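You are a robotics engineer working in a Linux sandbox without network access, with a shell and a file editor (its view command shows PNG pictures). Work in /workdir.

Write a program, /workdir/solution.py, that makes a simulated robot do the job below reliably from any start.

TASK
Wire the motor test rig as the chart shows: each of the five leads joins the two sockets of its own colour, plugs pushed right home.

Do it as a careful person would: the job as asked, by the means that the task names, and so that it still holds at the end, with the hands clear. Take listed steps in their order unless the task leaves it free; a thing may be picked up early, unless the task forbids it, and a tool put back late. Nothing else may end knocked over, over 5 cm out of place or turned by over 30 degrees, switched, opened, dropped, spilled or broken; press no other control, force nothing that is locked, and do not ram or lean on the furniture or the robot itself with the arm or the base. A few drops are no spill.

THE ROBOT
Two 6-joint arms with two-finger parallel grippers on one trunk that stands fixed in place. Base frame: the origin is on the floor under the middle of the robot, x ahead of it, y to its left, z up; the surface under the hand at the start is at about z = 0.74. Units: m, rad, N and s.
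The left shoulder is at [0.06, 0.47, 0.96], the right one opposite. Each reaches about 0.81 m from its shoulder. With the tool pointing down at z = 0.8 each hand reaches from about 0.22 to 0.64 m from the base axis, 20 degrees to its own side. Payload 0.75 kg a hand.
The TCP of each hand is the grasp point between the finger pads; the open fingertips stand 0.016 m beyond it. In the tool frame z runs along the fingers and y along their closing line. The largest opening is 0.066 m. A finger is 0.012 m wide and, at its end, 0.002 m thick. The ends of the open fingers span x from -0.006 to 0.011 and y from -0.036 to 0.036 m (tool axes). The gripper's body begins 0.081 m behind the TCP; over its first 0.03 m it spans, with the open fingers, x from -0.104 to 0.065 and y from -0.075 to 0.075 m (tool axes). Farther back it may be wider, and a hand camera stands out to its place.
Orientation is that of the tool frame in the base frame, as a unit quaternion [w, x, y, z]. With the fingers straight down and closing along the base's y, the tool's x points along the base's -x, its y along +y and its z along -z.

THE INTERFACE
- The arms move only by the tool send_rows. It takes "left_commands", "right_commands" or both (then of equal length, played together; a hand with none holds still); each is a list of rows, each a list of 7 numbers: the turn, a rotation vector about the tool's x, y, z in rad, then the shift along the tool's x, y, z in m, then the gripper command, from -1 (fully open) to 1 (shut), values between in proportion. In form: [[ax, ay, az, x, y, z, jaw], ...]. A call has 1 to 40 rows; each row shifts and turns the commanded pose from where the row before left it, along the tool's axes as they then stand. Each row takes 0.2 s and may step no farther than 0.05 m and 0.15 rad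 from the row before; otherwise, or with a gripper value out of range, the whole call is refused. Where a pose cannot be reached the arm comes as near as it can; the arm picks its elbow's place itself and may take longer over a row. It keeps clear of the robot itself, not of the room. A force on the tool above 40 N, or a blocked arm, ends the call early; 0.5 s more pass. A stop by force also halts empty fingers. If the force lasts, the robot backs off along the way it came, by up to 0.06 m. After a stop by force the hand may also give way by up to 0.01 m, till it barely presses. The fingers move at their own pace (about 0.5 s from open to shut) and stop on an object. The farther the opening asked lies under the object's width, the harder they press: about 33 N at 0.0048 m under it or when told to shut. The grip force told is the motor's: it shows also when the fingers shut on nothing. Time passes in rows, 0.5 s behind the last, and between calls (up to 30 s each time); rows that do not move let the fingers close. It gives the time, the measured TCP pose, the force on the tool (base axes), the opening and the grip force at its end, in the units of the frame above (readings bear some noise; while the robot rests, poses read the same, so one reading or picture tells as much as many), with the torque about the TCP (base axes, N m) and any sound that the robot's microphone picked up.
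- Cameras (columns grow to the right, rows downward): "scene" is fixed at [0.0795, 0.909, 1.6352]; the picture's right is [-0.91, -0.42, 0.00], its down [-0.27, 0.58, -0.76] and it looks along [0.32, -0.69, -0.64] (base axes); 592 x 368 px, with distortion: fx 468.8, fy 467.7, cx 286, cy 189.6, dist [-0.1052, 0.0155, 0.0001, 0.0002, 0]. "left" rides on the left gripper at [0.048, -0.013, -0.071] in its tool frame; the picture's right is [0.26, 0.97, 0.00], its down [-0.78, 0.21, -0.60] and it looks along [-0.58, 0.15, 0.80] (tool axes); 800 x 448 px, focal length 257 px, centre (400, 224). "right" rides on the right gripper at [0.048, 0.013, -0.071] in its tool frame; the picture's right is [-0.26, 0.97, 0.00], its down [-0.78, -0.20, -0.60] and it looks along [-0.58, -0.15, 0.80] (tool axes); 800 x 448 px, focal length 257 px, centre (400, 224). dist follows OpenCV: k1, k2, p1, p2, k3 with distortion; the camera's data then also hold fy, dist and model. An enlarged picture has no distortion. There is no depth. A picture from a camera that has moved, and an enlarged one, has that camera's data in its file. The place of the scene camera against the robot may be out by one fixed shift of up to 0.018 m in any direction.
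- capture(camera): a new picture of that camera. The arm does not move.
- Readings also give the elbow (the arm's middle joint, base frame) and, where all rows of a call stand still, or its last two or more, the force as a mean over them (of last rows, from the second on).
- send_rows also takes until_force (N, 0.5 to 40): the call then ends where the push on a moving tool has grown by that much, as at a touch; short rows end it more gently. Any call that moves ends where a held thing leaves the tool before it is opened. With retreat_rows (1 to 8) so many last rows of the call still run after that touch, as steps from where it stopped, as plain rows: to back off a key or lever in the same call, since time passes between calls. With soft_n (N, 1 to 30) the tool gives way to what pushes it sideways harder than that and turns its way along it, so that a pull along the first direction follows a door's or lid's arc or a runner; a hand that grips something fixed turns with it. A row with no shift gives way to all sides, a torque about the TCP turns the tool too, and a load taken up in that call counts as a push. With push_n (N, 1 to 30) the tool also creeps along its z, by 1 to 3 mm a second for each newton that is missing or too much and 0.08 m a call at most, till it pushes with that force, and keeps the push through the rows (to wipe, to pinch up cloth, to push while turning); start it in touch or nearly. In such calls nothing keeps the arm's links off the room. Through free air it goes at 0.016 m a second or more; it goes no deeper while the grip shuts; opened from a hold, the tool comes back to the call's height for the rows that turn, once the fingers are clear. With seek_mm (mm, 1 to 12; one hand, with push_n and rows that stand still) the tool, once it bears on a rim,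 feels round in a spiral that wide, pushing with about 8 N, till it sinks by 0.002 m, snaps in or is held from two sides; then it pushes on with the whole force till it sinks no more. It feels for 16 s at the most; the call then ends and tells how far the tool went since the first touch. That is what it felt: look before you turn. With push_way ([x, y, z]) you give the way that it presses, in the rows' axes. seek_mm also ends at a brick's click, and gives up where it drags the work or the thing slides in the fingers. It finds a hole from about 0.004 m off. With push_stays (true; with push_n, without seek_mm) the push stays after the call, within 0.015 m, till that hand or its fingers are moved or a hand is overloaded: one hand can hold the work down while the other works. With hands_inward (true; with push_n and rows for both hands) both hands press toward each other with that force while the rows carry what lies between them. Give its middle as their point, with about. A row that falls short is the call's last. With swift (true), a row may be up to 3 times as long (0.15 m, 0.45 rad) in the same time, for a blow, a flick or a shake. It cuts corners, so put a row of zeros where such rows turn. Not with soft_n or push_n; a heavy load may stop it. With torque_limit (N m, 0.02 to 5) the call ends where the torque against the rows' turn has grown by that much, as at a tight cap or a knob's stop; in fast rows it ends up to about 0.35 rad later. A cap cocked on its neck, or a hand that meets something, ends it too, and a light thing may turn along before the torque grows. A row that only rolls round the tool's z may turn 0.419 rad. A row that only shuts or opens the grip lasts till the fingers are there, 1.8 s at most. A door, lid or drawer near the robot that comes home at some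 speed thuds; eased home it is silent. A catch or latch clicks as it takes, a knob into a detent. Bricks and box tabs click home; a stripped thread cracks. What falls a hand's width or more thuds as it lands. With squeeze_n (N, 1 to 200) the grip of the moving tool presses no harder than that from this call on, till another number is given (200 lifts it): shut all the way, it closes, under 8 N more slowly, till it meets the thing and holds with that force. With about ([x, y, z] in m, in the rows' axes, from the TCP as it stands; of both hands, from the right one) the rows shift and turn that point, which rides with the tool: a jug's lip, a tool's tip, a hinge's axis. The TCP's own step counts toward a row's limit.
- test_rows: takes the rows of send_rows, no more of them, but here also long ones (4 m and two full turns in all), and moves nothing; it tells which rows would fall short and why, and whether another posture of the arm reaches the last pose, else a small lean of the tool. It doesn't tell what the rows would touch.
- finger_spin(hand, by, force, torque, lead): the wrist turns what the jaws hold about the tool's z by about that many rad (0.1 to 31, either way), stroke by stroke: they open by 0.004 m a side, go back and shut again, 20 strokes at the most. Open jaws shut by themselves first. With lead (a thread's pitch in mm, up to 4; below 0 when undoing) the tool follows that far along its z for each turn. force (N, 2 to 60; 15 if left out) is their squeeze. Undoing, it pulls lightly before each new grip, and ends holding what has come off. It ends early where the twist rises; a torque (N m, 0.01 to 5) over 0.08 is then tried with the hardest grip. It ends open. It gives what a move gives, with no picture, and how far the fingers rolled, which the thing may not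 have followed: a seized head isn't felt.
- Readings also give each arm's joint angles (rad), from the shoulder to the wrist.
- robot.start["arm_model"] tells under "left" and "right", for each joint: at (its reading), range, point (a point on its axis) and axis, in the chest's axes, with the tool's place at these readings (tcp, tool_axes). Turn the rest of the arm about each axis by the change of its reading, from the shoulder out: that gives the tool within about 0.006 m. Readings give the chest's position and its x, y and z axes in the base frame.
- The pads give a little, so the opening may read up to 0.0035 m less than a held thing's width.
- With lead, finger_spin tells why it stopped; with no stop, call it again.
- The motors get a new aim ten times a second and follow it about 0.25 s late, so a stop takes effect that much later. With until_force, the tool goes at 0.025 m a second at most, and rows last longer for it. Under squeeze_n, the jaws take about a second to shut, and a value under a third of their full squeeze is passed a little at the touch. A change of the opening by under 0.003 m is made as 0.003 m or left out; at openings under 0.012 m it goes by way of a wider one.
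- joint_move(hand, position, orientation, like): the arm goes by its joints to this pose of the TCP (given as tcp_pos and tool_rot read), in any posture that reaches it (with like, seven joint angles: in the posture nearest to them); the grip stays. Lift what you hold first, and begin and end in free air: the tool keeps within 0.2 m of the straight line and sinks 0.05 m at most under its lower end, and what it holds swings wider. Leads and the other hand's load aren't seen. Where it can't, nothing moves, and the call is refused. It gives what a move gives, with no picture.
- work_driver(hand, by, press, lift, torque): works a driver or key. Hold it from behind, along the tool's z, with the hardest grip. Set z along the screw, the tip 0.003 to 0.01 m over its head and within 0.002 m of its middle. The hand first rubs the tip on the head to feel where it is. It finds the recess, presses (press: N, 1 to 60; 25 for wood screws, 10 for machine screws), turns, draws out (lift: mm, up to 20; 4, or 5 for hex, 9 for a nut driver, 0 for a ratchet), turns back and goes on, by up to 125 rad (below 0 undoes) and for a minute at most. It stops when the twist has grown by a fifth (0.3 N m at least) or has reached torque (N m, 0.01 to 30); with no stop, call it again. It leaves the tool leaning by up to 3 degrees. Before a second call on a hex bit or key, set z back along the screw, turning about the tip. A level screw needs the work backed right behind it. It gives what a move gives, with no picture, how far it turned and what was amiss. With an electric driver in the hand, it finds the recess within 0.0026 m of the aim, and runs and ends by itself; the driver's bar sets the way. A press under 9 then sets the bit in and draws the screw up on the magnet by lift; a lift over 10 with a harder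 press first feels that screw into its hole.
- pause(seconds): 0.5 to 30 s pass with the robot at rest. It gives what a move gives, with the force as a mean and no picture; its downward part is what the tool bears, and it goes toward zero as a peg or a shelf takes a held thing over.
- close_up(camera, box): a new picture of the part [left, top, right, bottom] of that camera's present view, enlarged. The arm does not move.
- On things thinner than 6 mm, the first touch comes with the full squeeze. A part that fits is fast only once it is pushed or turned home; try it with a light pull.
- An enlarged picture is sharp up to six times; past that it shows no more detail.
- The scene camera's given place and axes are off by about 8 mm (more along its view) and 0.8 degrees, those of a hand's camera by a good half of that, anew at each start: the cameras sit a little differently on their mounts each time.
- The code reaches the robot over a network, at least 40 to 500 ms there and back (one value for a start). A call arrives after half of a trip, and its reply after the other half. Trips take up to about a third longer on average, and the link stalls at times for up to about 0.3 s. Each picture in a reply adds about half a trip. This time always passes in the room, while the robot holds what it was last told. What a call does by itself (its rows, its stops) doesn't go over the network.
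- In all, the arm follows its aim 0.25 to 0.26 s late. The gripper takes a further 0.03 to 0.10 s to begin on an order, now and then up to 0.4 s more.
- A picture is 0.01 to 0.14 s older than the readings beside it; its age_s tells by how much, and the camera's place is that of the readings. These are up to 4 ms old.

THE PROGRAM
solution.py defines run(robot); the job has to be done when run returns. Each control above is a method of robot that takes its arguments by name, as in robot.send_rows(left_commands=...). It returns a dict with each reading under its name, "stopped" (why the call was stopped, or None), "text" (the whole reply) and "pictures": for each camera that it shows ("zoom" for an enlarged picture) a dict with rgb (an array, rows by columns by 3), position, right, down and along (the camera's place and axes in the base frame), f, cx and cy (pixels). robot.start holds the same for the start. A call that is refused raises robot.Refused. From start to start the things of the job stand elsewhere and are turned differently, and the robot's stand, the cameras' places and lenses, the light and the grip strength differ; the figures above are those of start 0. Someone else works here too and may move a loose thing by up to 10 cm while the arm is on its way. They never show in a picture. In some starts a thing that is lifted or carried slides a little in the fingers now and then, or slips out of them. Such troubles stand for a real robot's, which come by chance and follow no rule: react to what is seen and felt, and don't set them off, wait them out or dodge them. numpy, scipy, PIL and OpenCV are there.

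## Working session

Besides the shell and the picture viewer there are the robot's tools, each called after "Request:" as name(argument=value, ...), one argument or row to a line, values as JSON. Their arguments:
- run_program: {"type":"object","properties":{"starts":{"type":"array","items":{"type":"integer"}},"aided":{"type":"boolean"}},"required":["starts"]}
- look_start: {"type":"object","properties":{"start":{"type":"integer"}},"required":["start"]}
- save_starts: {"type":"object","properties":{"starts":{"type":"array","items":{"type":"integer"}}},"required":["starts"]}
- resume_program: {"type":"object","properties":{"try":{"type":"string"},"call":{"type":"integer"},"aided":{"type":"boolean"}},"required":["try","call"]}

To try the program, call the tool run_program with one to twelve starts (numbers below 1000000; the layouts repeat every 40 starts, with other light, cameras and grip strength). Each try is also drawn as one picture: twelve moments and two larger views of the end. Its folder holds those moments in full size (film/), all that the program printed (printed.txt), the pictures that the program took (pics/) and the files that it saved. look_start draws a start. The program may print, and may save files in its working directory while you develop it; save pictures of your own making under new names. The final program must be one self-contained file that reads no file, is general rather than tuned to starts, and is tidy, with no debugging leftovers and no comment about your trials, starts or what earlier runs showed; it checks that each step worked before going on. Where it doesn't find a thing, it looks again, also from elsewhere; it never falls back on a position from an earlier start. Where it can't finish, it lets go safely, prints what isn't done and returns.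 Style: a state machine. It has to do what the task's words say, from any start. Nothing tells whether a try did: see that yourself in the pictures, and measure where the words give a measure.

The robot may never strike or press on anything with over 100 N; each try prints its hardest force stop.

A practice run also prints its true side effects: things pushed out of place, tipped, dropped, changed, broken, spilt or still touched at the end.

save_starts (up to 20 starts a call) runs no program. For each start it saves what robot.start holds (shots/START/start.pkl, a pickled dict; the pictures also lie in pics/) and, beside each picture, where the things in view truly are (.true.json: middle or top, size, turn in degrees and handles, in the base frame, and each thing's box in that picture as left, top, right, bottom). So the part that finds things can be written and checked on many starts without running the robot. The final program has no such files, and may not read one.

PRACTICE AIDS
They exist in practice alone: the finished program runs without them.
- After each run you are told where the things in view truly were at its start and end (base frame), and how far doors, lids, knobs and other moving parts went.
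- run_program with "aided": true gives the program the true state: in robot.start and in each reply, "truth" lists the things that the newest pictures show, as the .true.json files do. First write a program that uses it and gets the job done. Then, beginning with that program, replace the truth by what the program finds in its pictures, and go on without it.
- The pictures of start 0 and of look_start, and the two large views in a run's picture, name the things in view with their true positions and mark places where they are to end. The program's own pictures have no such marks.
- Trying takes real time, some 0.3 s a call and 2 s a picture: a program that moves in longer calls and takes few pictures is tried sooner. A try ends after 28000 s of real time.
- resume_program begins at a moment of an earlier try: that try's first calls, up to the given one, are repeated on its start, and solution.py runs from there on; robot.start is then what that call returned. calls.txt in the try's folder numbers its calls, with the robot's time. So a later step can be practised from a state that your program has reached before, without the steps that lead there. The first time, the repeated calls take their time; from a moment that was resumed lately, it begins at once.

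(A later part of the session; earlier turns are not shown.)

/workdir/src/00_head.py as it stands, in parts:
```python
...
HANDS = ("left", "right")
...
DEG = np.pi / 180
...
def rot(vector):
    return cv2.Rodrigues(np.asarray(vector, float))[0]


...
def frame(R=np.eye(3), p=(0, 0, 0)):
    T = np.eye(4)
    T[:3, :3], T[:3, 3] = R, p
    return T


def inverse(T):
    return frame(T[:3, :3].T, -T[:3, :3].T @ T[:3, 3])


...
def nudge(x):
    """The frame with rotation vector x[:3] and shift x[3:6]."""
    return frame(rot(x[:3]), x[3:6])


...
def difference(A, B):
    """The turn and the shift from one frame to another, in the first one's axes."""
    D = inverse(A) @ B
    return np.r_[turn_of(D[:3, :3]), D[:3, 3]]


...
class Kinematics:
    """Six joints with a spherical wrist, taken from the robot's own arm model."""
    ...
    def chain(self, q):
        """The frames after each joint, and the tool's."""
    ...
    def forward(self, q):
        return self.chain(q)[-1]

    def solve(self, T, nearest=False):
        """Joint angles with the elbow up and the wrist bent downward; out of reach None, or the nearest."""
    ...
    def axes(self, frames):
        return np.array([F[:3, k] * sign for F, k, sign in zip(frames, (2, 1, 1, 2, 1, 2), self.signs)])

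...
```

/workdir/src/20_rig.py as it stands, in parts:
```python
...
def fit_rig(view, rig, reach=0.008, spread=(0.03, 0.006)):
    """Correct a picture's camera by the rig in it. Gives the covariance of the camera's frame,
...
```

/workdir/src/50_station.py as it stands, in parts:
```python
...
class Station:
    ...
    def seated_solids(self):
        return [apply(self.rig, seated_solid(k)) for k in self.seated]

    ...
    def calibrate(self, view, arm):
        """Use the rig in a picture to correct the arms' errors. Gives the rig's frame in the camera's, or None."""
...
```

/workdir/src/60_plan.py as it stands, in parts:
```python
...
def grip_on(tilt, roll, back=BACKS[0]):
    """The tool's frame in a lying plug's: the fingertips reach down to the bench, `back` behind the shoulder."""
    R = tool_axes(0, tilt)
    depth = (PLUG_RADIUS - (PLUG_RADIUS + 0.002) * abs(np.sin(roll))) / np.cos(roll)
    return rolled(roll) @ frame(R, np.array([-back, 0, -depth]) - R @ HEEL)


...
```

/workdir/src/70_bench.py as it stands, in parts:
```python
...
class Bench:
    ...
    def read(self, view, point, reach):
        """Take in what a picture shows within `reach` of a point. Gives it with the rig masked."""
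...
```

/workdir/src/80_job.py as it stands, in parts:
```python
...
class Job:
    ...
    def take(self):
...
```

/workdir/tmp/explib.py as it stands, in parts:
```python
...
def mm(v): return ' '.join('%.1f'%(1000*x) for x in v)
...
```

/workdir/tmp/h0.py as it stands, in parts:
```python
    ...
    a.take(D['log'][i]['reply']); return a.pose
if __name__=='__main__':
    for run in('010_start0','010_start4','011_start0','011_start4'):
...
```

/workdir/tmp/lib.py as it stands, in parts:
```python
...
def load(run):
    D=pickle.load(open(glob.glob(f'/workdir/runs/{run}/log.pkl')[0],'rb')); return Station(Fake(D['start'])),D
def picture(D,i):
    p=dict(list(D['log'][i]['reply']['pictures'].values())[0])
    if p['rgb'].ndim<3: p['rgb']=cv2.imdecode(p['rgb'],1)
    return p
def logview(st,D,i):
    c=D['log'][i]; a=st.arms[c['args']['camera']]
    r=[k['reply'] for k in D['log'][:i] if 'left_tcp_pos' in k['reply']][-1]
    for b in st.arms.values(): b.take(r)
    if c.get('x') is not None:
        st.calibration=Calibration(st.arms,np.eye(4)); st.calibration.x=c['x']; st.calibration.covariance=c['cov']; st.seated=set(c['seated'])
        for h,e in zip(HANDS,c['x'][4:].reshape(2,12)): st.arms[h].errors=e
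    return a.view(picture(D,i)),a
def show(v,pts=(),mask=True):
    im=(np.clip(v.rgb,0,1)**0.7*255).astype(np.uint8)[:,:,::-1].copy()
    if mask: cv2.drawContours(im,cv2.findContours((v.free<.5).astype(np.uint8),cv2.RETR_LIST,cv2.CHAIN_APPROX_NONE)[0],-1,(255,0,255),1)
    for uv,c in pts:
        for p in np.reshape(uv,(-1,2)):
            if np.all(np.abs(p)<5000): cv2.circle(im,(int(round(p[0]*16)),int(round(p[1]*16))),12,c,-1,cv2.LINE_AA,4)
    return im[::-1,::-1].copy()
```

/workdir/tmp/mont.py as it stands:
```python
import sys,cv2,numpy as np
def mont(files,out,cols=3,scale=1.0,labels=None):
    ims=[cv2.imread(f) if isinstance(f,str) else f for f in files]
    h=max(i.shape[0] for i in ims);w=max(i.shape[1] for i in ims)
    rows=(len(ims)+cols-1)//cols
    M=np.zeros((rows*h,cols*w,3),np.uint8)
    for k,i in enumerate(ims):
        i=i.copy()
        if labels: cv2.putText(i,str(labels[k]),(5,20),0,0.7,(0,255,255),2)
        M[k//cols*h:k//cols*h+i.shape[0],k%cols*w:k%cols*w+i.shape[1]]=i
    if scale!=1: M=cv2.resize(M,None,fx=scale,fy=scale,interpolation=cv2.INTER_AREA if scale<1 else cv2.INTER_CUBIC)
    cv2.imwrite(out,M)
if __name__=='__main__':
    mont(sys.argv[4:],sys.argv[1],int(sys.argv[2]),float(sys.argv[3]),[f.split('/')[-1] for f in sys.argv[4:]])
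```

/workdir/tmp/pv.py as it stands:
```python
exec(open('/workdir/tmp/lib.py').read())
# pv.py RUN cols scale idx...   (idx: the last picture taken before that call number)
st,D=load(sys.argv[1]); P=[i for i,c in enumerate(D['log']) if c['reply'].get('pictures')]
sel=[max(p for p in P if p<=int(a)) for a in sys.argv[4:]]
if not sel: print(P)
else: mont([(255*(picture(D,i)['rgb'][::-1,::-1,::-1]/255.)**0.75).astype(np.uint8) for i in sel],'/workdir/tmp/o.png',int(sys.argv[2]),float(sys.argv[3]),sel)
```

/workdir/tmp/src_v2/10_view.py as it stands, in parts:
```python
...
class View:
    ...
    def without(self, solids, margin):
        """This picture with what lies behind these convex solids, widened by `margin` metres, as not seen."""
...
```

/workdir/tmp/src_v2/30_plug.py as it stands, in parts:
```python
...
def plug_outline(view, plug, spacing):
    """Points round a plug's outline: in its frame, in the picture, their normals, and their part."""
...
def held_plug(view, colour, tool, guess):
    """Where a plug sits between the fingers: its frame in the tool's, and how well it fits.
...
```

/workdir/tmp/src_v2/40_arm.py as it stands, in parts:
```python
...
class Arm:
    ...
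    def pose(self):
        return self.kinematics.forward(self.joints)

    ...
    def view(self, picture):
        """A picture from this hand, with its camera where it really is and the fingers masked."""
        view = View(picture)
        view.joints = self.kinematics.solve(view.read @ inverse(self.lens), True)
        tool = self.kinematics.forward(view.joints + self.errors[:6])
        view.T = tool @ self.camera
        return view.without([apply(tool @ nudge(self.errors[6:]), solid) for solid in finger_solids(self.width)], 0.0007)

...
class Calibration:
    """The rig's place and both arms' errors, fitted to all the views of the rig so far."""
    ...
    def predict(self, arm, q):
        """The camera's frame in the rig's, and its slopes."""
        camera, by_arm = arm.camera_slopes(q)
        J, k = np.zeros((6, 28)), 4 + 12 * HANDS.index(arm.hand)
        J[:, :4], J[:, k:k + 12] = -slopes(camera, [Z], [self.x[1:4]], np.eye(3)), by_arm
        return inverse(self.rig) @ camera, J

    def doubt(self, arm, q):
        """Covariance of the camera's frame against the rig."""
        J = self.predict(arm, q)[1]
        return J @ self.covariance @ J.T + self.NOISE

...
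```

View /workdir/tmp/o.png

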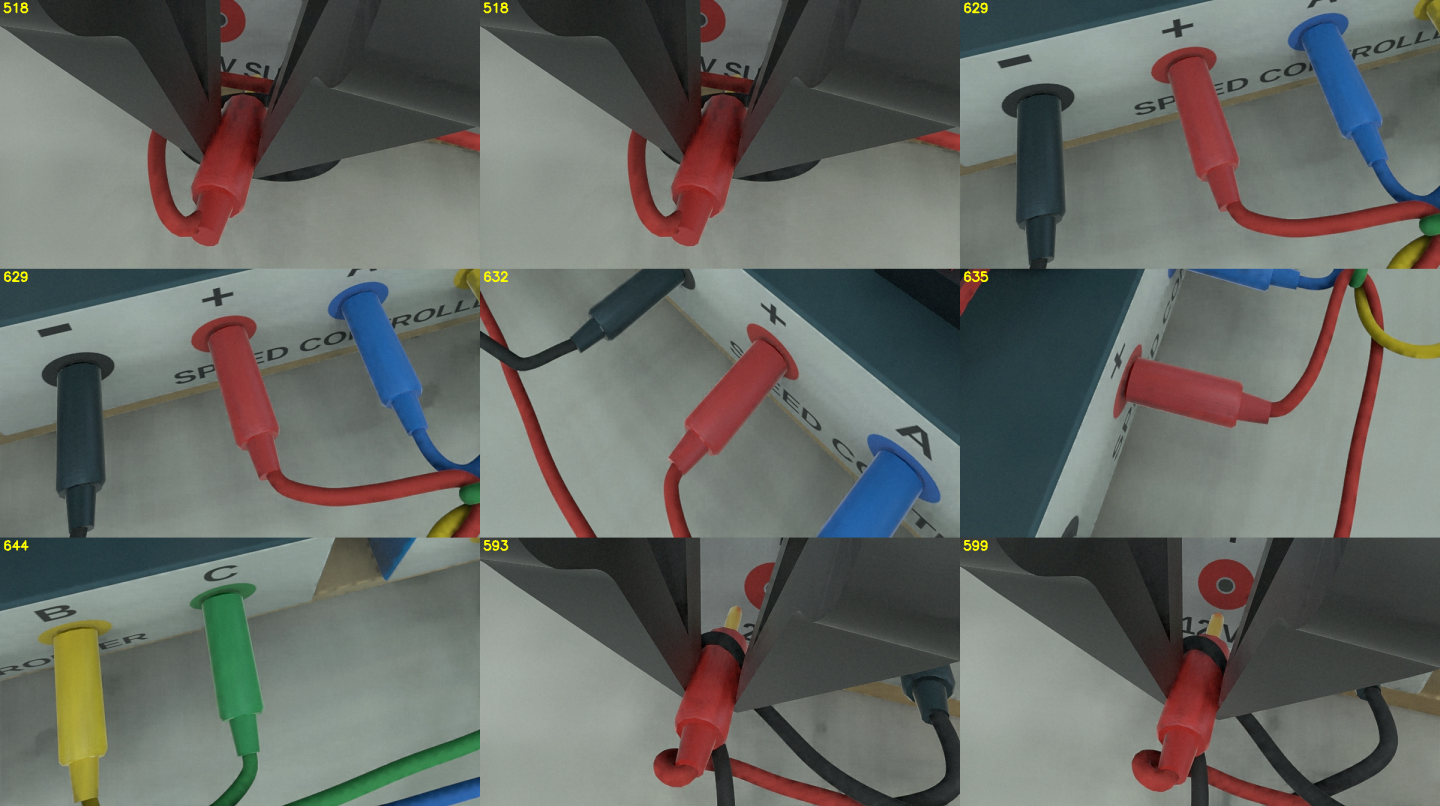

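View /workdir/runs/018_start9/film.png

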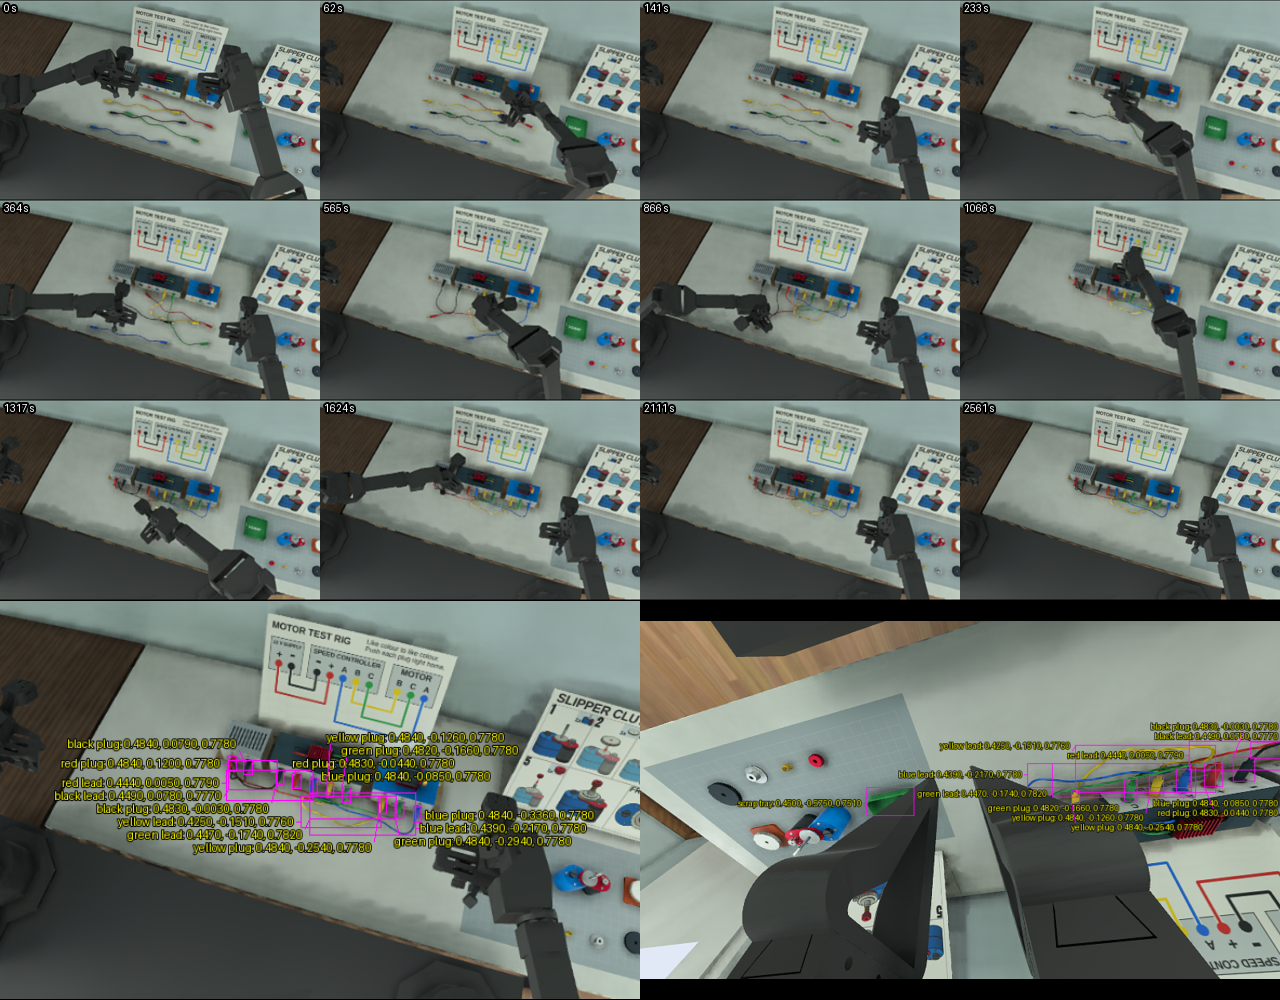

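```bash
cd /workdir && grep -v "saw " runs/018_start20/trace.txt | grep -v '^\.' | cut -c1-250 | head -60; cat runs/018_start20/printed.txt
```

```text
23 survey 2 9 [-0.0041  0.4949  0.111   0.7829] [ -0.7 -13.7  -5.4  17.7  20.2  66.7   1.   -4.9  -1.   -0.2   0.    2.3] [ 0.0469 -0.009  -0.0718] 0.9416666666666667
37 survey 5 4 [-0.0009  0.4943  0.1116  0.7848] [ -0.1 -15.1  -6.8  17.3  23.2  69.2  -0.3  -5.2  -1.   -0.5   0.1   2.2] [ 0.0469 -0.009  -0.0718] 0.9416666666666667
52 survey 5 4 [0.0093 0.4991 0.1179 0.7859] [-14.  -16.1  -3.4  47.7 -10.8 -47.9  -1.9  -3.3  -0.7  -0.4  -1.9   1.3] [ 0.0471  0.008  -0.0698] 0.9666666666666667
83 scan [('blue', '272.2 -191.9', np.float64(0.98), np.float64(0.0)), ('yellow', '440.7 -200.6', np.float64(1.04), np.float64(0.0)), ('red', '315.0 -62.8', np.float64(1.03), np.float64(0.0)), ('green', '362.5 43.8', np.float64(1.07), np.float64(0.0))
83 search black
116 fetch black None
121   fetch cost 3.8 least 1.3 24
129   pinch left 464.7 241.7 heading 54 tilt 28 off 3.6 -0.5 0.2 w 0.0015 to 279.6 378.6
131   drawn w 0.0015
133 search black
143 take yellow 402.4 207.2 51 -> 5 left 22 0  [0. 0. 0. 0.]
151   grip 19 [0. 0. 0. 0.] off -2.8 1.8 0.1 w 0.0097
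157 sight -0.1 -0.6 0.6 -0.5 0.2 -0.4
158   line held 0.5 0.5 -0.3 pitch 0 0.9 roll 0 tip -18.6 0.5 0.0
164   in -4.2 -0.3 -0.7 |0.4 -0.5 -0.0 |2.7 0.2 0.8 |4.3 0.0 0.9
168   push 8.7/16 11.1/24 16.1/21 snap 16.1 -0.1 0.8
171 sight -0.3 -6.1 -2.8 -0.4 -0.0 -0.2
172 socket 0.97 0.89 0.0 0.1
174 take green 345.9 373.6 96 -> 6 left 22 0  [0. 0. 0. 0.]
182   grip 19 [0.   0.04 0.   0.23] off -2.4 1.3 -0.5 w 0.0097
188 sight 0.0 -11.9 0.9 -0.0 -0.1 0.4
189   line held 1.0 0.6 -1.1 pitch -1 0.84 roll -16 tip -18.2 -0.6 -1.3
195   in -4.5 -0.7 -0.5 |-0.1 0.1 0.5 |2.6 0.4 -0.6 |3.3 0.6 -0.1
200   push 5.0/12 9.0/14 11.4/21 15.6/22 snap 15.7 0.7 0.1
203 sight 1.3 -3.5 0.4 -0.2 0.1 0.1
204 socket 0.98 0.86 1.0 0.7
206 take black 401.0 85.3 -49 -> 2 left 17 0  [0.   0.01 0.   0.1 ]
214   grip 19 [0.   0.01 0.   0.09] off -0.8 1.3 0.3 w 0.0099
220 sight 2.4 -2.2 0.1 -0.5 0.3 0.2
221   line held 0.2 0.0 -0.3 pitch 0 0.9 roll 0 tip -18.8 -1.5 -0.4
227   in -4.3 -0.5 0.0 |0.1 0.9 -0.5 |2.8 0.2 0.2 |4.3 -0.2 0.2
232   push 5.8/12 10.2/15 12.6/24 16.9/23 snap 16.8 -0.5 0.0
235 sight 1.5 -6.8 -0.9 -0.2 0.2 0.6
236 socket 0.98 0.85 1.0 0.3
240 search black
260 take red 332.9 266.4 87 -> 0 left 17 0  [0. 0. 0. 0.]
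263 buried
265 take red 313.7 -64.0 -94 -> 3 left 27 0  [0. 0. 0. 0.]
273   grip 19 [0. 0. 0. 0.] off 1.8 1.5 -0.9 w 0.0099
279 sight -2.5 16.9 -3.0 -0.0 0.1 -0.1
280   line held 1.3 0.1 -0.4 pitch 1 0.87 roll 0 tip -17.9 0.1 -0.8
286   in -4.0 -0.2 -0.4 |-0.3 -0.2 -0.4 |2.4 0.3 0.7 |4.0 0.0 0.7
292   push 5.2/15 9.1/13 11.0/23 12.0/26 15.8/23 snap 15.8 -0.0 1.2
295 sight 0.7 -3.5 1.0 -0.1 0.3 0.2
296 socket 0.99 0.8 2.0 0.7
298 search red
316 take black 305.0 366.3 38 -> 1 left 22 8  [0. 0. 0. 0.]
324   grip 19 [0. 0. 0. 0.] off -1.2 1.6 -0.9 w 0.0099
330 sight False
331   line held 0.5 0.3 -0.9 pitch 0 0.83 roll 8 tip -18.3 0.6 -1.0
337   in -3.4 0.4 -0.3 |-0.6 0.1 0.3 |2.4 0.2 0.7 |4.4 0.8 0.5
343   push 6.1/14 10.3/12 12.3/22 13.2/25 17.0/25 snap 16.9 1.0 0.9
346 sight 1.3 -7.7 -0.8 -0.5 0.1 0.9
347 socket 0.92 0.76 0.0 -0.3
349 take red 336.5 333.7 55 -> 0 left 17 0  [0. 0. 0. 0.]
357   grip 19 [0. 0. 0. 0.] off -1.9 1.3 -0.6 w 0.0099
363 sight False
364   line held 0.4 0.0 -0.3 pitch -0 0.91 roll 8 tip -18.8 0.3 -0.6
369   in -3.2 -0.1 -0.3 |0.0 0.5 -0.3 |3.6 0.0 0.5
374   push 6.0/12 10.7/14 12.8/25 17.0/24 snap 16.9 0.4 0.9
survey: the rig isn't seen well
carry: the arm is held back
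seated 10 picks 30 troubles 2 real 1765 cpu 52
```

```bash
cd /workdir && python3 tmp/pv.py 018_start20 3 0.6 427 428 434 458 459 541 542 790 1081
```

```text
(no output)
```

View /workdir/tmp/o.png

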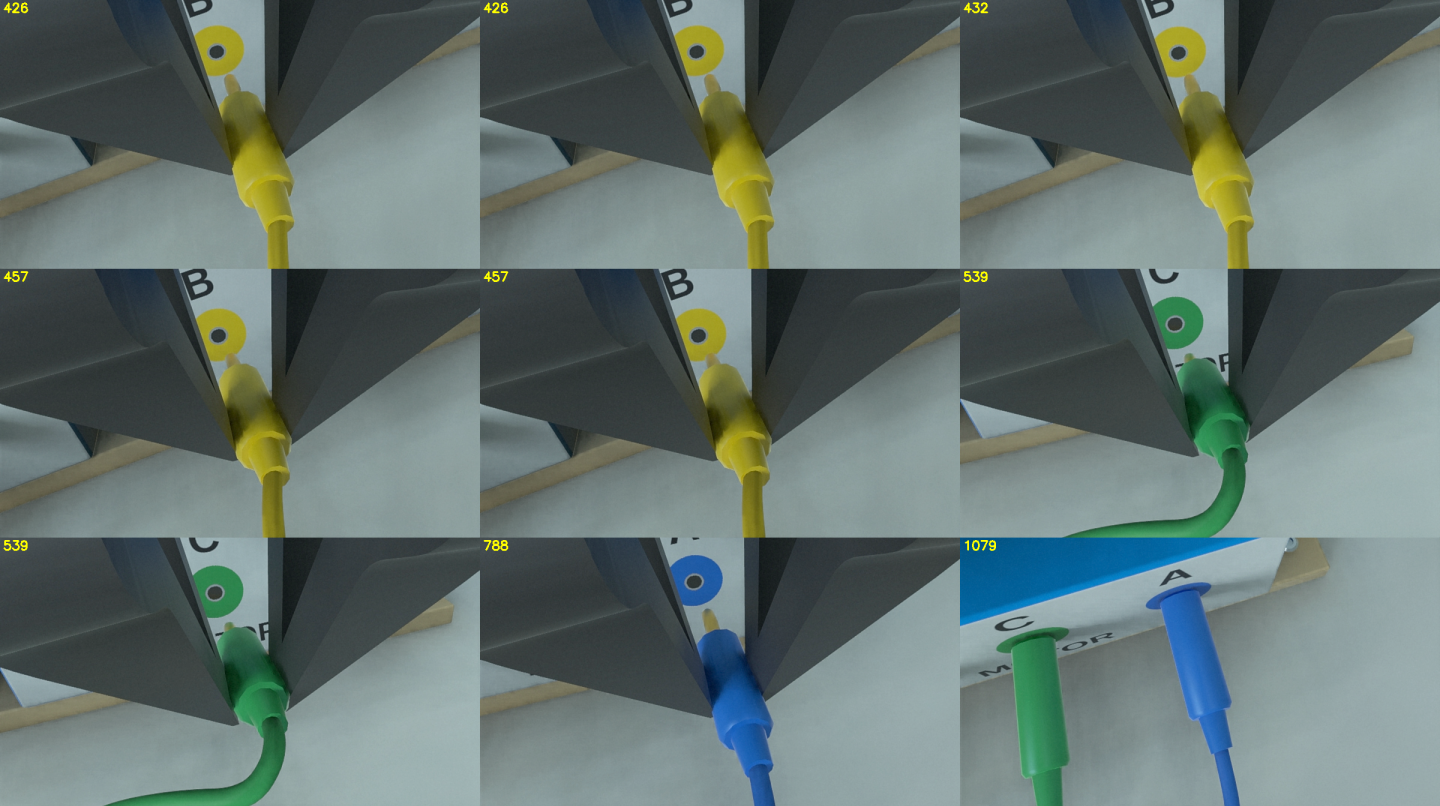

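```bash
cd /workdir && cat tmp/lib.py; for d in runs/017_* runs/018_*; do echo $d $(grep ' survey ' $d/trace.txt | tail -1 | cut -c1-45) "sightFalse" $(grep -c 'sight False' $d/trace.txt) of $(grep -c ' sight ' $d/trace.txt); done; grep ' survey ' runs/018_start{18,19,9}/trace.txt | cut -c1-250
```

```text
import glob,sys,pickle,os,time
import numpy as np
for _f in sorted(glob.glob('/workdir/src/*.py'))+['/workdir/tmp/explib.py']:
    exec(compile(open(_f).read(),_f,'exec'),globals())
sys.path.insert(0,'/workdir/tmp')
from mont import mont
class Fake:
    def __init__(s,start): s.start=start
def load(run):
    D=pickle.load(open(glob.glob(f'/workdir/runs/{run}/log.pkl')[0],'rb')); return Station(Fake(D['start'])),D
def picture(D,i):
    p=dict(list(D['log'][i]['reply']['pictures'].values())[0])
    if p['rgb'].ndim<3: p['rgb']=cv2.imdecode(p['rgb'],1)
    return p
def logview(st,D,i):
    c=D['log'][i]; a=st.arms[c['args']['camera']]
    r=[k['reply'] for k in D['log'][:i] if 'left_tcp_pos' in k['reply']][-1]
    for b in st.arms.values(): b.take(r)
    if c.get('x') is not None:
        st.calibration=Calibration(st.arms,np.eye(4)); st.calibration.x=c['x']; st.calibration.covariance=c['cov']; st.seated=set(c['seated'])
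        for h,e in zip(HANDS,c['x'][4:].reshape(2,12)): st.arms[h].errors=e
    return a.view(picture(D,i)),a
def show(v,pts=(),mask=True):
    im=(np.clip(v.rgb,0,1)**0.7*255).astype(np.uint8)[:,:,::-1].copy()
    if mask: cv2.drawContours(im,cv2.findContours((v.free<.5).astype(np.uint8),cv2.RETR_LIST,cv2.CHAIN_APPROX_NONE)[0],-1,(255,0,255),1)
    for uv,c in pts:
        for p in np.reshape(uv,(-1,2)):
            if np.all(np.abs(p)<5000): cv2.circle(im,(int(round(p[0]*16)),int(round(p[1]*16))),12,c,-1,cv2.LINE_AA,4)
    return im[::-1,::-1].copy()
runs/017_start1 28 survey 5 4 [ 0.0021 0.4965 -0.0368 0.781 sightFalse 4 of 30
runs/017_start11 27 survey 5 4 [ 0.0089 0.4986 -0.0351 0.781 sightFalse 0 of 45
runs/017_start12 27 survey 5 4 [0.0045 0.4919 0.1158 0.783 ] [ sightFalse 0 of 30
runs/017_start2 27 survey 5 4 [0.0025 0.5363 0.0159 0.7795] [ sightFalse 0 of 30
runs/017_start27 26 survey 5 4 [ 0.0099 0.4493 -0.0271 0.781 sightFalse 3 of 30
runs/017_start28 30 survey 5 6 [0.0015 0.5394 0.0154 0.7775] [ sightFalse 1 of 32
runs/017_start3 29 survey 5 4 [0.0128 0.4953 0.0196 0.781 ] [ sightFalse 4 of 33
runs/017_start7 27 survey 5 4 [-0.0077 0.5372 -0.0903 0.78 sightFalse 0 of 32
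runs/018_start0 27 survey 5 4 [0.0049 0.5468 0.0657 0.7807] [ sightFalse 4 of 33
runs/018_start10 28 survey 5 4 [ 0.0083 0.4947 -0.0331 0.778 sightFalse 0 of 46
runs/018_start14 27 survey 5 4 [0.004 0.546 0.0182 0.7798] [ sightFalse 0 of 32
runs/018_start15 31 survey 5 4 [0.0011 0.5461 0.0652 0.7818] [ sightFalse 1 of 30
runs/018_start16 27 survey 5 4 [-0.0061 0.5463 0.063 0.779 sightFalse 4 of 31
runs/018_start17 27 survey 5 4 [-0.0024 0.5462 -0.0875 0.779 sightFalse 0 of 32
runs/018_start18 27 survey 5 4 [-0.0086 0.5411 -0.0409 0.78 sightFalse 0 of 61
runs/018_start19 27 survey 5 4 [0.0047 0.4928 0.0141 0.7798] [ sightFalse 0 of 31
runs/018_start20 52 survey 5 4 [0.0093 0.4991 0.1179 0.7859] [ sightFalse 7 of 54
runs/018_start21 27 survey 5 4 [ 0.0032 0.5439 -0.0357 0.780 sightFalse 1 of 30
runs/018_start8 27 survey 5 4 [ 0.0026 0.5483 -0.0355 0.780 sightFalse 0 of 31
runs/018_start9 29 survey 5 4 [-0.0146 0.5005 -0.0945 0.779 sightFalse 7 of 65
runs/018_start18/trace.txt:13 survey 5 4 [-0.0048  0.5412 -0.0409  0.7806] [ -0.9  -7.4   0.9  38.9  -4.2 -42.8   1.   -5.2   0.6   0.1   0.7   2.1] [ 0.0491 -0.0144 -0.0739] 0.9333333333333333
runs/018_start18/trace.txt:27 survey 5 4 [-0.0086  0.5411 -0.0409  0.78  ] [ -5.   -1.6   4.4 -24.9  42.    2.7   2.2  -0.5   0.   -1.4  -0.3   0.2] [ 0.0505  0.0114 -0.0763] 0.975
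runs/018_start19/trace.txt:13 survey 5 4 [-0.0186  0.4794  0.0012  0.7798] [ -3.2  -9.8   1.6  87.1  28.3 -33.3   0.3  -5.7   0.5  -0.6   0.2   1.5] [ 0.0493 -0.0126 -0.069 ] 0.9416666666666667
runs/018_start19/trace.txt:27 survey 5 4 [0.0047 0.4928 0.0141 0.7798] [ 11.7   5.3  -1.6 -44.5  11.1  24.4   6.   -6.8   0.4  -0.1  -0.9   0.4] [ 0.0522  0.0139 -0.0746] 0.8833333333333333
runs/018_start9/trace.txt:14 survey 5 4 [-0.0084  0.5038 -0.0921  0.779 ] [ -1.7   1.8  -6.4  45.1 -62.9   7.4  -0.1   1.   -0.1  -0.4   0.6   1.7] [ 0.0468 -0.0077 -0.0729] 0.9583333333333334
runs/018_start9/trace.txt:29 survey 5 4 [-0.0146  0.5005 -0.0945  0.7797] [  2.7   2.3  -2.7 -67.8   7.8 -60.5   3.1   0.   -0.9  -0.7   0.4   0.4] [ 0.055   0.0167 -0.0765] 0.8166666666666667
```

```bash
cd /workdir && cat > tmp/n1.py <<'E'
exec(open('/workdir/tmp/lib.py').read())
VERBOSE=1
run=sys.argv[1]; st,D=load(run); ims=[]
for spec in sys.argv[2:]:
    i,col,tilt,back=spec.split(','); i=int(i)
    v,a=logview(st,D,i)
    before=inverse(grip_on(float(tilt)*DEG,0,float(back)/1000))
    held,share=held_plug(v,col,a.pose,before)
    print(i,share,a.width,mm(difference(before,held)))
    ims.append(show(v,[(plug_outline(v,a.pose@before,3)[1],(0,0,255)),(plug_outline(v,a.pose@held,3)[1],(0,255,0))]))
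mont(ims,'/workdir/tmp/o.png',2,0.9,sys.argv[2:])
E
python3 tmp/n1.py 018_start20 426,yellow,22,19 457,yellow,27,23 539,green,22,23 788,blue,17,19
```

```text
   merit 0.06
426 0.28 0.0097 1.2 235.4 9.8 -6.2 0.0 -1.2
   merit 0.01
457 0.28205128205128205 0.0103 5.3 942.9 10.4 -7.7 0.4 -13.7
   merit -0.12
539 0.0 0.0097 0.0 576.0 -0.0 -3.5 -0.0 -10.8
   merit 0.04
788 0.5454545454545454 0.0097 -1.8 166.4 -19.2 -3.0 -1.2 0.6
```

View /workdir/tmp/o.png

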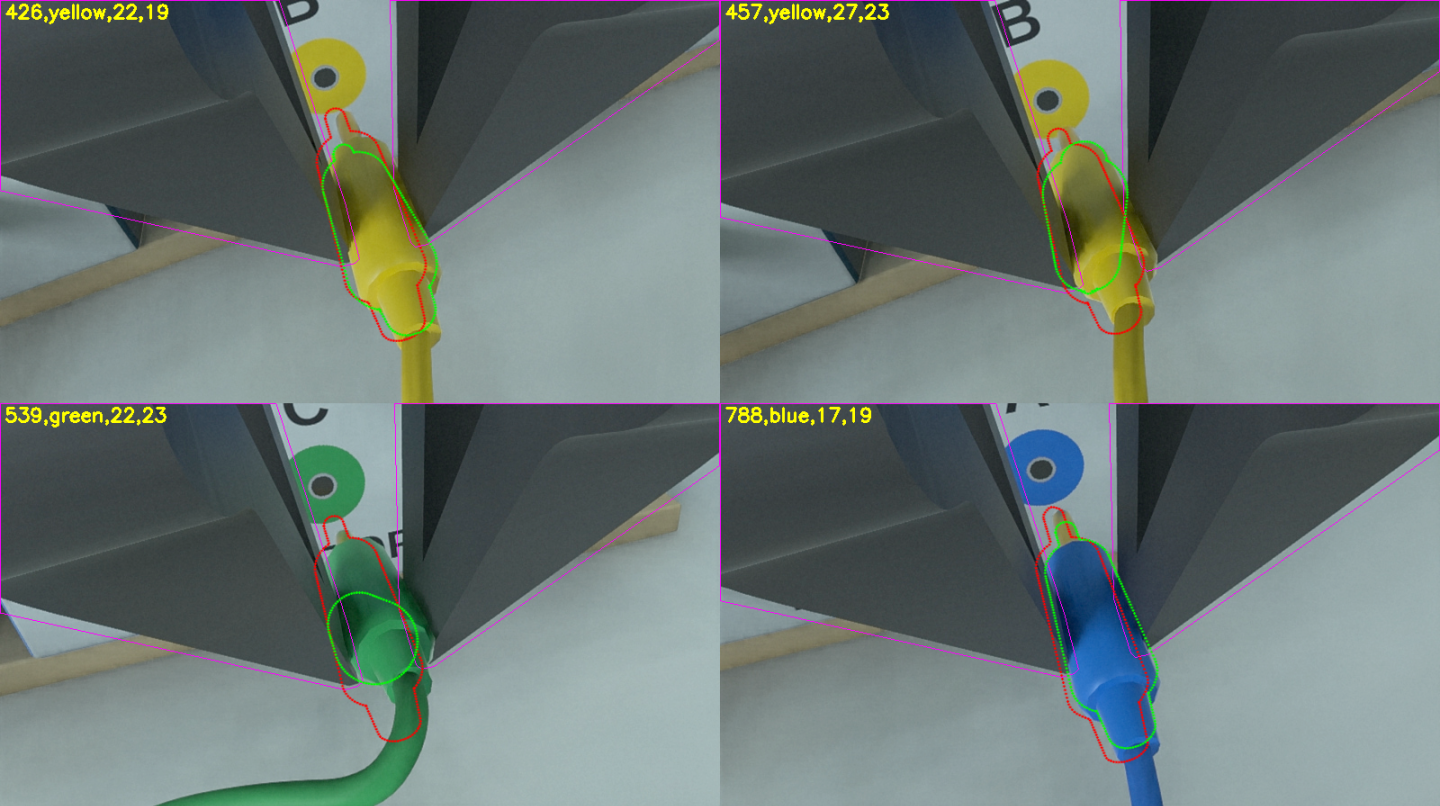

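```bash
cd /workdir && cat > tmp/n2.py <<'E'
exec(open('/workdir/tmp/lib.py').read())
# replay all rig sights of a run offline
def replay(run,upto=10**9,verbose=True):
    st,D=load(run); out=[]
    for i,c in enumerate(D['log'][:upto]):
        if 'left_tcp_pos' in c['reply']:
            for b in st.arms.values(): b.take(c['reply'])
        if c['name']!='capture': continue
        a=st.arms[c['args']['camera']]; st.seated=set(c['seated'])
        v=a.view(picture(D,i)); info={}
        add=Calibration.add
        def spy(self,arm,q,camera,cov):
            miss=difference(self.predict(arm,q)[0],inverse(self.rig)@camera)
            info.update(miss=miss,chi=miss@np.linalg.solve(self.doubt(arm,q)+cov,miss),q=q,seen=inverse(self.rig)@camera,cov=cov)
            return add(self,arm,q,camera,cov)
        Calibration.add=spy
        r=st.calibrate(v,a); Calibration.add=add
        out.append((i,a.hand,info))
        if verbose: print(i,a.hand,r is not None,info and (mm(info['miss']),round(info['chi'])), st.calibration and st.calibration.x[:4], 'cam',mm(v.T[:3,3]))
    return st,D,out
if __name__=='__main__' and len(sys.argv)>1 and sys.argv[0].endswith('n2.py'):
    st,D,out=replay(sys.argv[1],int(sys.argv[2]))
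    for a in st.arms.values(): print(a.hand,mm(a.errors),a.optics)
E
python3 tmp/n2.py 018_start20 60
```

```text
2 left True ('-1.4 54.8 -70.4 -4.6 -1.8 2.6', 2) [-0.03    0.5002  0.101   0.7784] cam 257.9 59.2 1041.4
4 left False {} [-0.03    0.5002  0.101   0.7784] cam 373.5 311.0 874.7
6 left False {} [-0.03    0.5002  0.101   0.7784] cam 372.5 311.4 914.5
8 left False {} [-0.03    0.5002  0.101   0.7784] cam 235.2 312.4 913.6
10 left False {} [-0.03    0.5002  0.101   0.7784] cam 303.0 311.5 873.8
12 left False {} [-0.03    0.5002  0.101   0.7784] cam 302.1 312.5 913.7
14 left False {} [-0.03    0.5002  0.101   0.7784] cam 234.2 312.3 873.8
16 left False {} [-0.03    0.5002  0.101   0.7784] cam 375.9 300.0 894.5
18 left False {} [-0.03    0.5002  0.101   0.7784] cam 374.7 301.4 934.1
20 left True ('-7.4 -47.5 -14.6 -3.5 6.5 11.2', 20) [-0.0023  0.4951  0.1121  0.7822] cam 375.0 192.9 875.5
22 left True ('4.9 -0.9 -3.1 -1.1 0.2 1.2', 3) [-0.0039  0.4948  0.111   0.7829] cam 278.8 -58.7 871.9
26 left True ('-7.0 1.5 1.3 0.6 -3.0 -0.7', 8) [-0.0018  0.4946  0.1115  0.7836] cam 255.5 64.8 1026.7
28 left True ('-6.5 -2.2 4.5 0.7 -0.9 2.5', 7) [-0.0029  0.4947  0.1112  0.7841] cam 226.2 314.9 873.0
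30 left True ('-4.9 4.0 8.5 -0.8 -2.8 2.4', 7) [-0.0021  0.4947  0.1116  0.785 ] cam 229.3 305.6 930.9
32 left True ('-9.3 -2.6 -8.8 -1.6 -3.1 3.3', 10) [-0.0017  0.4945  0.1114  0.7853] cam 209.8 -48.8 887.0
34 left True ('1.8 -2.0 -5.8 -0.1 1.5 0.3', 4) [-0.0008  0.4941  0.1117  0.7847] cam 365.4 313.4 871.4
36 left True ('-12.9 -14.5 -16.5 3.5 -6.7 2.3', 14) [-0.0011  0.4944  0.1116  0.7848] cam 210.0 -47.5 923.6
39 right True ('11.3 15.9 20.0 -4.5 1.2 -9.7', 4) [0.0104 0.4987 0.1169 0.7848] cam 258.1 -89.5 1032.0
41 right True ('-24.6 5.5 -4.2 -5.6 3.5 4.2', 7) [0.0092 0.4983 0.1167 0.7855] cam 371.6 -310.5 877.9
43 right True ('2.8 2.9 3.9 -1.9 1.9 3.9', 11) [0.0123 0.4998 0.1186 0.7855] cam 273.8 57.1 917.1
46 right True ('-6.8 -1.6 -14.8 -3.1 -5.5 2.1', 10) [0.01   0.4992 0.118  0.7856] cam 234.4 -310.2 877.2
49 right True ('-1.5 0.2 2.4 -0.3 0.1 1.0', 2) [0.0105 0.4995 0.1183 0.7857] cam 283.2 48.8 936.8
51 right True ('-3.1 -0.1 -9.4 -3.0 -2.1 4.0', 9) [0.0093 0.4991 0.118  0.7859] cam 235.5 -300.4 935.7
left -14.2 -17.6 -4.3 17.6 23.0 65.7 1.3 -5.1 -0.9 -0.7 0.7 1.5 (np.float64(257.0), array([400., 224.]), array([800, 448]))
right -14.0 -16.0 -3.7 47.6 -10.8 -48.0 -1.9 -3.3 -0.7 -0.4 -1.9 1.4 (np.float64(257.0), array([400., 224.]), array([800, 448]))
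```

```bash
cd /workdir && cat > tmp/n3.py <<'E'
exec(open('/workdir/tmp/lib.py').read())
import multiprocessing as mp
cv2.setNumThreads(1)
def one(run):
    st,D=load(run); out=[]
    last=[c for c in D['log'] if c.get('x') is not None][-1]
    for i,c in enumerate(D['log']):
        if c['name']!='capture': continue
        c['x'],c['cov']=last['x'],last['cov']
        v,a=logview(st,D,i); v=v.without(st.seated_solids(),0.001)
        cov=fit_rig(v,st.rig,0.008,(0.03,0.01))
        r=[k['reply'] for k in D['log'][:i] if 'left_tcp_pos' in k['reply']][-1]
        if cov is not None: out.append(dict(i=i,hand=a.hand,q=v.joints,seen=inverse(st.rig)@v.T,cov=cov,width=a.width,cmd=a.kinematics.solve(c['cmd'][a.hand],True),force=a.force))
    return run,dict(sights=out,x=last['x'],kin={h:a.kinematics.__dict__ for h,a in st.arms.items()},mount={h:a.mount for h,a in st.arms.items()},lens={h:a.lens for h,a in st.arms.items()})
runs=sorted(os.path.basename(p) for p in glob.glob('/workdir/runs/01[78]_*'))
with mp.Pool(2) as P: R=dict(P.map(one,runs,1))
pickle.dump(R,open('/workdir/tmp/sights.pkl','wb'))
print({r:len(v['sights']) for r,v in R.items()})
E
time OMP_NUM_THREADS=1 python3 tmp/n3.py
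```

```text
{'017_start1': 38, '017_start11': 57, '017_start12': 42, '017_start2': 42, '017_start27': 39, '017_start28': 45, '017_start3': 41, '017_start7': 44, '018_start0': 41, '018_start10': 58, '018_start14': 44, '018_start15': 42, '018_start16': 39, '018_start17': 44, '018_start18': 72, '018_start19': 43, '018_start20': 71, '018_start21': 41, '018_start8': 43, '018_start9': 70}
real	0m15.965s
user	0m28.843s
sys	0m1.178s
```

```bash
cd /workdir && cat > tmp/n4.py <<'E'
exec(open('/workdir/tmp/lib.py').read())
import multiprocessing as mp
R=pickle.load(open('/workdir/tmp/sights.pkl','rb'))
def gravity(K,q):
    F=K.chain(q); ax=K.axes(F); P=[f[:3,3] for f in F]
    masses=[(0.8,(P[1]+P[2])/2,2),(0.7,(P[2]+P[4])/2,4),(0.8,P[4]+0.45*(P[6]-P[4]),6)]
    t=np.zeros(6)
    for m,p,n in masses:
        for j in range(n): t[j]+=ax[j]@np.cross(p-P[j],-9.81*m*Z)
    return t
G={'off':[0.02,0.02,0.02,0.05,0.03,0.05],'mount':[0.006]*3+[0.0012]*3,'flex':[0.01]*2+[0.02]*2,'base':[0.01]*2+[0.005]*3,'trail':[0.3]*6,'gain':[0.02]*6,'len':[0.003]*3,'lash':[0.01]*4}
def fit(run,groups):
    d=R[run]; Ks={}
    for h in HANDS: K=Kinematics.__new__(Kinematics); K.__dict__=d['kin'][h]; Ks[h]=K
    S=d['sights']
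    for s in S: s['g']=gravity(Ks[s['hand']],s['q']); s['L']=np.linalg.cholesky(np.linalg.inv(s['cov']+Calibration.NOISE)).T
    sp=np.concatenate([G[g] for g in groups]); n=len(sp); idx=np.cumsum([0]+[len(G[g]) for g in groups])
    spread=np.r_[0.05,0.1,0.1,0.002,sp,sp]; prior=np.r_[0,d['x'][1:3],0.778,np.zeros(2*n)]
    qm={h:np.mean([s['q'] for s in S if s['hand']==h],0) for h in HANDS}
    def miss(x,s):
        e=x[4+n*HANDS.index(s['hand']):][:n]; p={g:e[idx[k]:idx[k+1]] for k,g in enumerate(groups)}
        q=s['q']+p['off']; K=Ks[s['hand']]
        if 'flex' in p: q[1:5]+=p['flex']*s['g'][1:5]
        if 'lash' in p: q[1:5]+=p['lash']*np.tanh(s['g'][1:5]/0.05)
        if 'trail' in p: q+=p['trail']*(s['cmd']-s['q'])
        if 'gain' in p: q+=p['gain']*(s['q']-qm[s['hand']])
        if 'len' in p:
            K=copy.copy(K); K.upper=K.upper+p['len'][0]*Z; K.fore=K.fore+p['len'][1]; K.hand=K.hand+p['len'][2]
        T=K.forward(q)@nudge(p['mount'])@d['mount'][s['hand']]
        if 'base' in p: T=frame(p=K.shoulder+p['base'][2:])@frame(rot(np.r_[p['base'][:2],0]))@frame(p=-K.shoulder)@T
        return difference(inverse(frame(rot(Z*x[0]),x[1:4]))@T,s['seen'])
    x=prior.copy()
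    for it in range(3):
        r=np.array([s['L']@miss(x,s) for s in S]); J=np.zeros((len(S),6,len(x)))
        for k in range(len(x)):
            e=np.zeros(len(x)); e[k]=1e-6
            for m,s in enumerate(S):
                if k<4 or (k-4)//n==HANDS.index(s['hand']): J[m,:,k]=(s['L']@miss(x+e,s)-r[m])/1e-6
        w=1/(1+(r**2).sum(1)/20) if it else np.ones(len(S))
        H=np.einsum('m,mik,mil->kl',w,J,J)+np.diag(spread**-2.); g=np.einsum('m,mik,mi->k',w,J,r)+(x-prior)/spread**2
        x=x-np.linalg.solve(H,g)
    r=np.array([s['L']@miss(x,s) for s in S])
    ev=(20*np.log1p((r**2).sum(1)/20)).sum()+(((x-prior)/spread)**2).sum()+np.linalg.slogdet(H*spread[:,None]*spread)[1]
    return x,(r**2).sum(1).mean(),ev
V=[['off','mount']]+[['off','mount',g] for g in ('flex','base','trail','gain','len','lash')]
def job(run):
    out=[fit(run,v) for v in V]
    return run+' '+' | '.join('%.1f %4.0f z%.1f'%(c,e-out[0][2],1000*(x[3]-.778)) for x,c,e in out)
if __name__=='__main__' and sys.argv[0].endswith('n4.py'):
    print([v[-1] for v in V])
    with mp.Pool(2) as P:
        for l in P.imap(job,sorted(R)): print(l,flush=True)
E
time OMP_NUM_THREADS=1 python3 tmp/n4.py
```

```text
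['mount', 'flex', 'base', 'trail', 'gain', 'len', 'lash']
017_start1 3.7    0 z3.5 | 3.4   25 z3.6 | 2.2  -28 z0.7 | 3.5   31 z3.7 | 3.2   47 z3.8 | 3.0   -9 z3.1 | 3.7   20 z3.4
017_start11 5.4    0 z2.3 | 4.8   13 z2.9 | 3.0  -72 z1.0 | 5.0   27 z2.6 | 4.6   33 z3.3 | 4.2  -32 z2.8 | 5.3   17 z2.1
017_start12 3.3    0 z3.7 | 3.0   23 z2.9 | 2.4  -12 z1.5 | 3.2   38 z3.6 | 2.8   44 z2.9 | 3.1    7 z3.0 | 3.3   19 z3.5
017_start2 6.2    0 z-0.4 | 5.0   12 z-1.7 | 2.5  -86 z0.8 | 6.0   33 z-0.4 | 5.1   31 z-1.5 | 6.0    6 z-1.0 | 6.2   19 z-0.5
017_start27 8.2    0 z0.8 | 7.2   15 z0.4 | 3.3  -96 z1.2 | 7.5   19 z0.8 | 7.2   38 z0.5 | 8.1   11 z0.2 | 7.9   13 z0.5
017_start28 12.7    0 z-2.4 | 10.6    4 z-3.9 | 2.6 -257 z0.6 | 12.1   25 z-2.1 | 11.0   19 z-3.8 | 12.4    4 z-2.0 | 12.4   15 z-2.6
017_start3 4.2    0 z2.8 | 4.0   28 z2.6 | 2.4  -37 z0.9 | 3.9   32 z3.0 | 4.0   55 z2.5 | 4.0    8 z2.1 | 4.1   18 z2.8
017_start7 3.0    0 z0.9 | 2.8   28 z0.8 | 2.5    1 z0.3 | 2.8   33 z0.9 | 2.6   50 z0.7 | 2.7    2 z0.2 | 2.9   14 z1.1
018_start0 2.4    0 z2.3 | 2.3   31 z2.2 | 1.9    5 z0.7 | 2.3   38 z2.5 | 2.2   55 z1.8 | 2.3    9 z1.9 | 2.4   18 z2.1
018_start10 4.7    0 z-2.3 | 3.9    9 z-3.3 | 2.1  -98 z0.4 | 4.3   23 z-2.4 | 3.6   17 z-3.7 | 4.6    7 z-2.1 | 4.3    5 z-2.7
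018_start14 6.5    0 z1.0 | 5.8   18 z0.1 | 2.6  -98 z0.9 | 6.3   34 z1.1 | 5.8   37 z0.2 | 6.3    3 z0.7 | 6.4   17 z0.8
018_start15 3.1    0 z3.3 | 2.9   31 z3.1 | 2.6    5 z1.2 | 2.9   35 z3.6 | 2.8   53 z3.3 | 3.0    9 z2.7 | 3.1   21 z3.2
018_start16 3.7    0 z0.1 | 3.3   24 z-0.2 | 1.3  -48 z0.8 | 2.9   18 z0.2 | 3.4   50 z-0.1 | 3.5    6 z-0.0 | 3.6   18 z-0.1
018_start17 2.3    0 z0.8 | 2.1   28 z0.3 | 2.2   17 z0.2 | 2.2   38 z0.9 | 2.0   54 z0.5 | 2.1    9 z0.5 | 2.2   18 z0.6
018_start18 4.7    0 z0.7 | 4.1    8 z1.0 | 3.5  -37 z0.9 | 4.4   29 z1.5 | 4.0   25 z1.0 | 3.9  -26 z1.2 | 4.6   18 z0.6
018_start19 7.9    0 z1.6 | 6.9   16 z1.6 | 2.1 -131 z1.0 | 7.7   32 z1.8 | 7.3   43 z1.8 | 6.9  -12 z1.4 | 7.8   17 z1.7
018_start20 5.1    0 z8.1 | 4.7   24 z9.0 | 4.0  -39 z2.1 | 5.0   38 z8.2 | 4.6   43 z8.4 | 4.8    0 z7.3 | 4.9   16 z8.3
018_start21 2.4    0 z2.4 | 2.2   28 z2.2 | 1.9    3 z0.8 | 2.4   37 z2.4 | 2.0   49 z2.2 | 2.1    4 z1.7 | 2.4   20 z2.3
018_start8 2.7    0 z1.3 | 2.2   24 z0.5 | 2.0   -2 z0.7 | 2.6   38 z1.2 | 2.0   40 z0.3 | 2.4    4 z0.3 | 2.6   19 z1.1
018_start9 3.9    0 z0.2 | 3.4   10 z-0.0 | 2.2  -69 z0.6 | 3.9   42 z0.2 | 3.4   36 z-0.2 | 3.7   -0 z0.3 | 3.5   -1 z-0.2
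real	0m29.581s
user	0m55.886s
sys	0m0.072s
```

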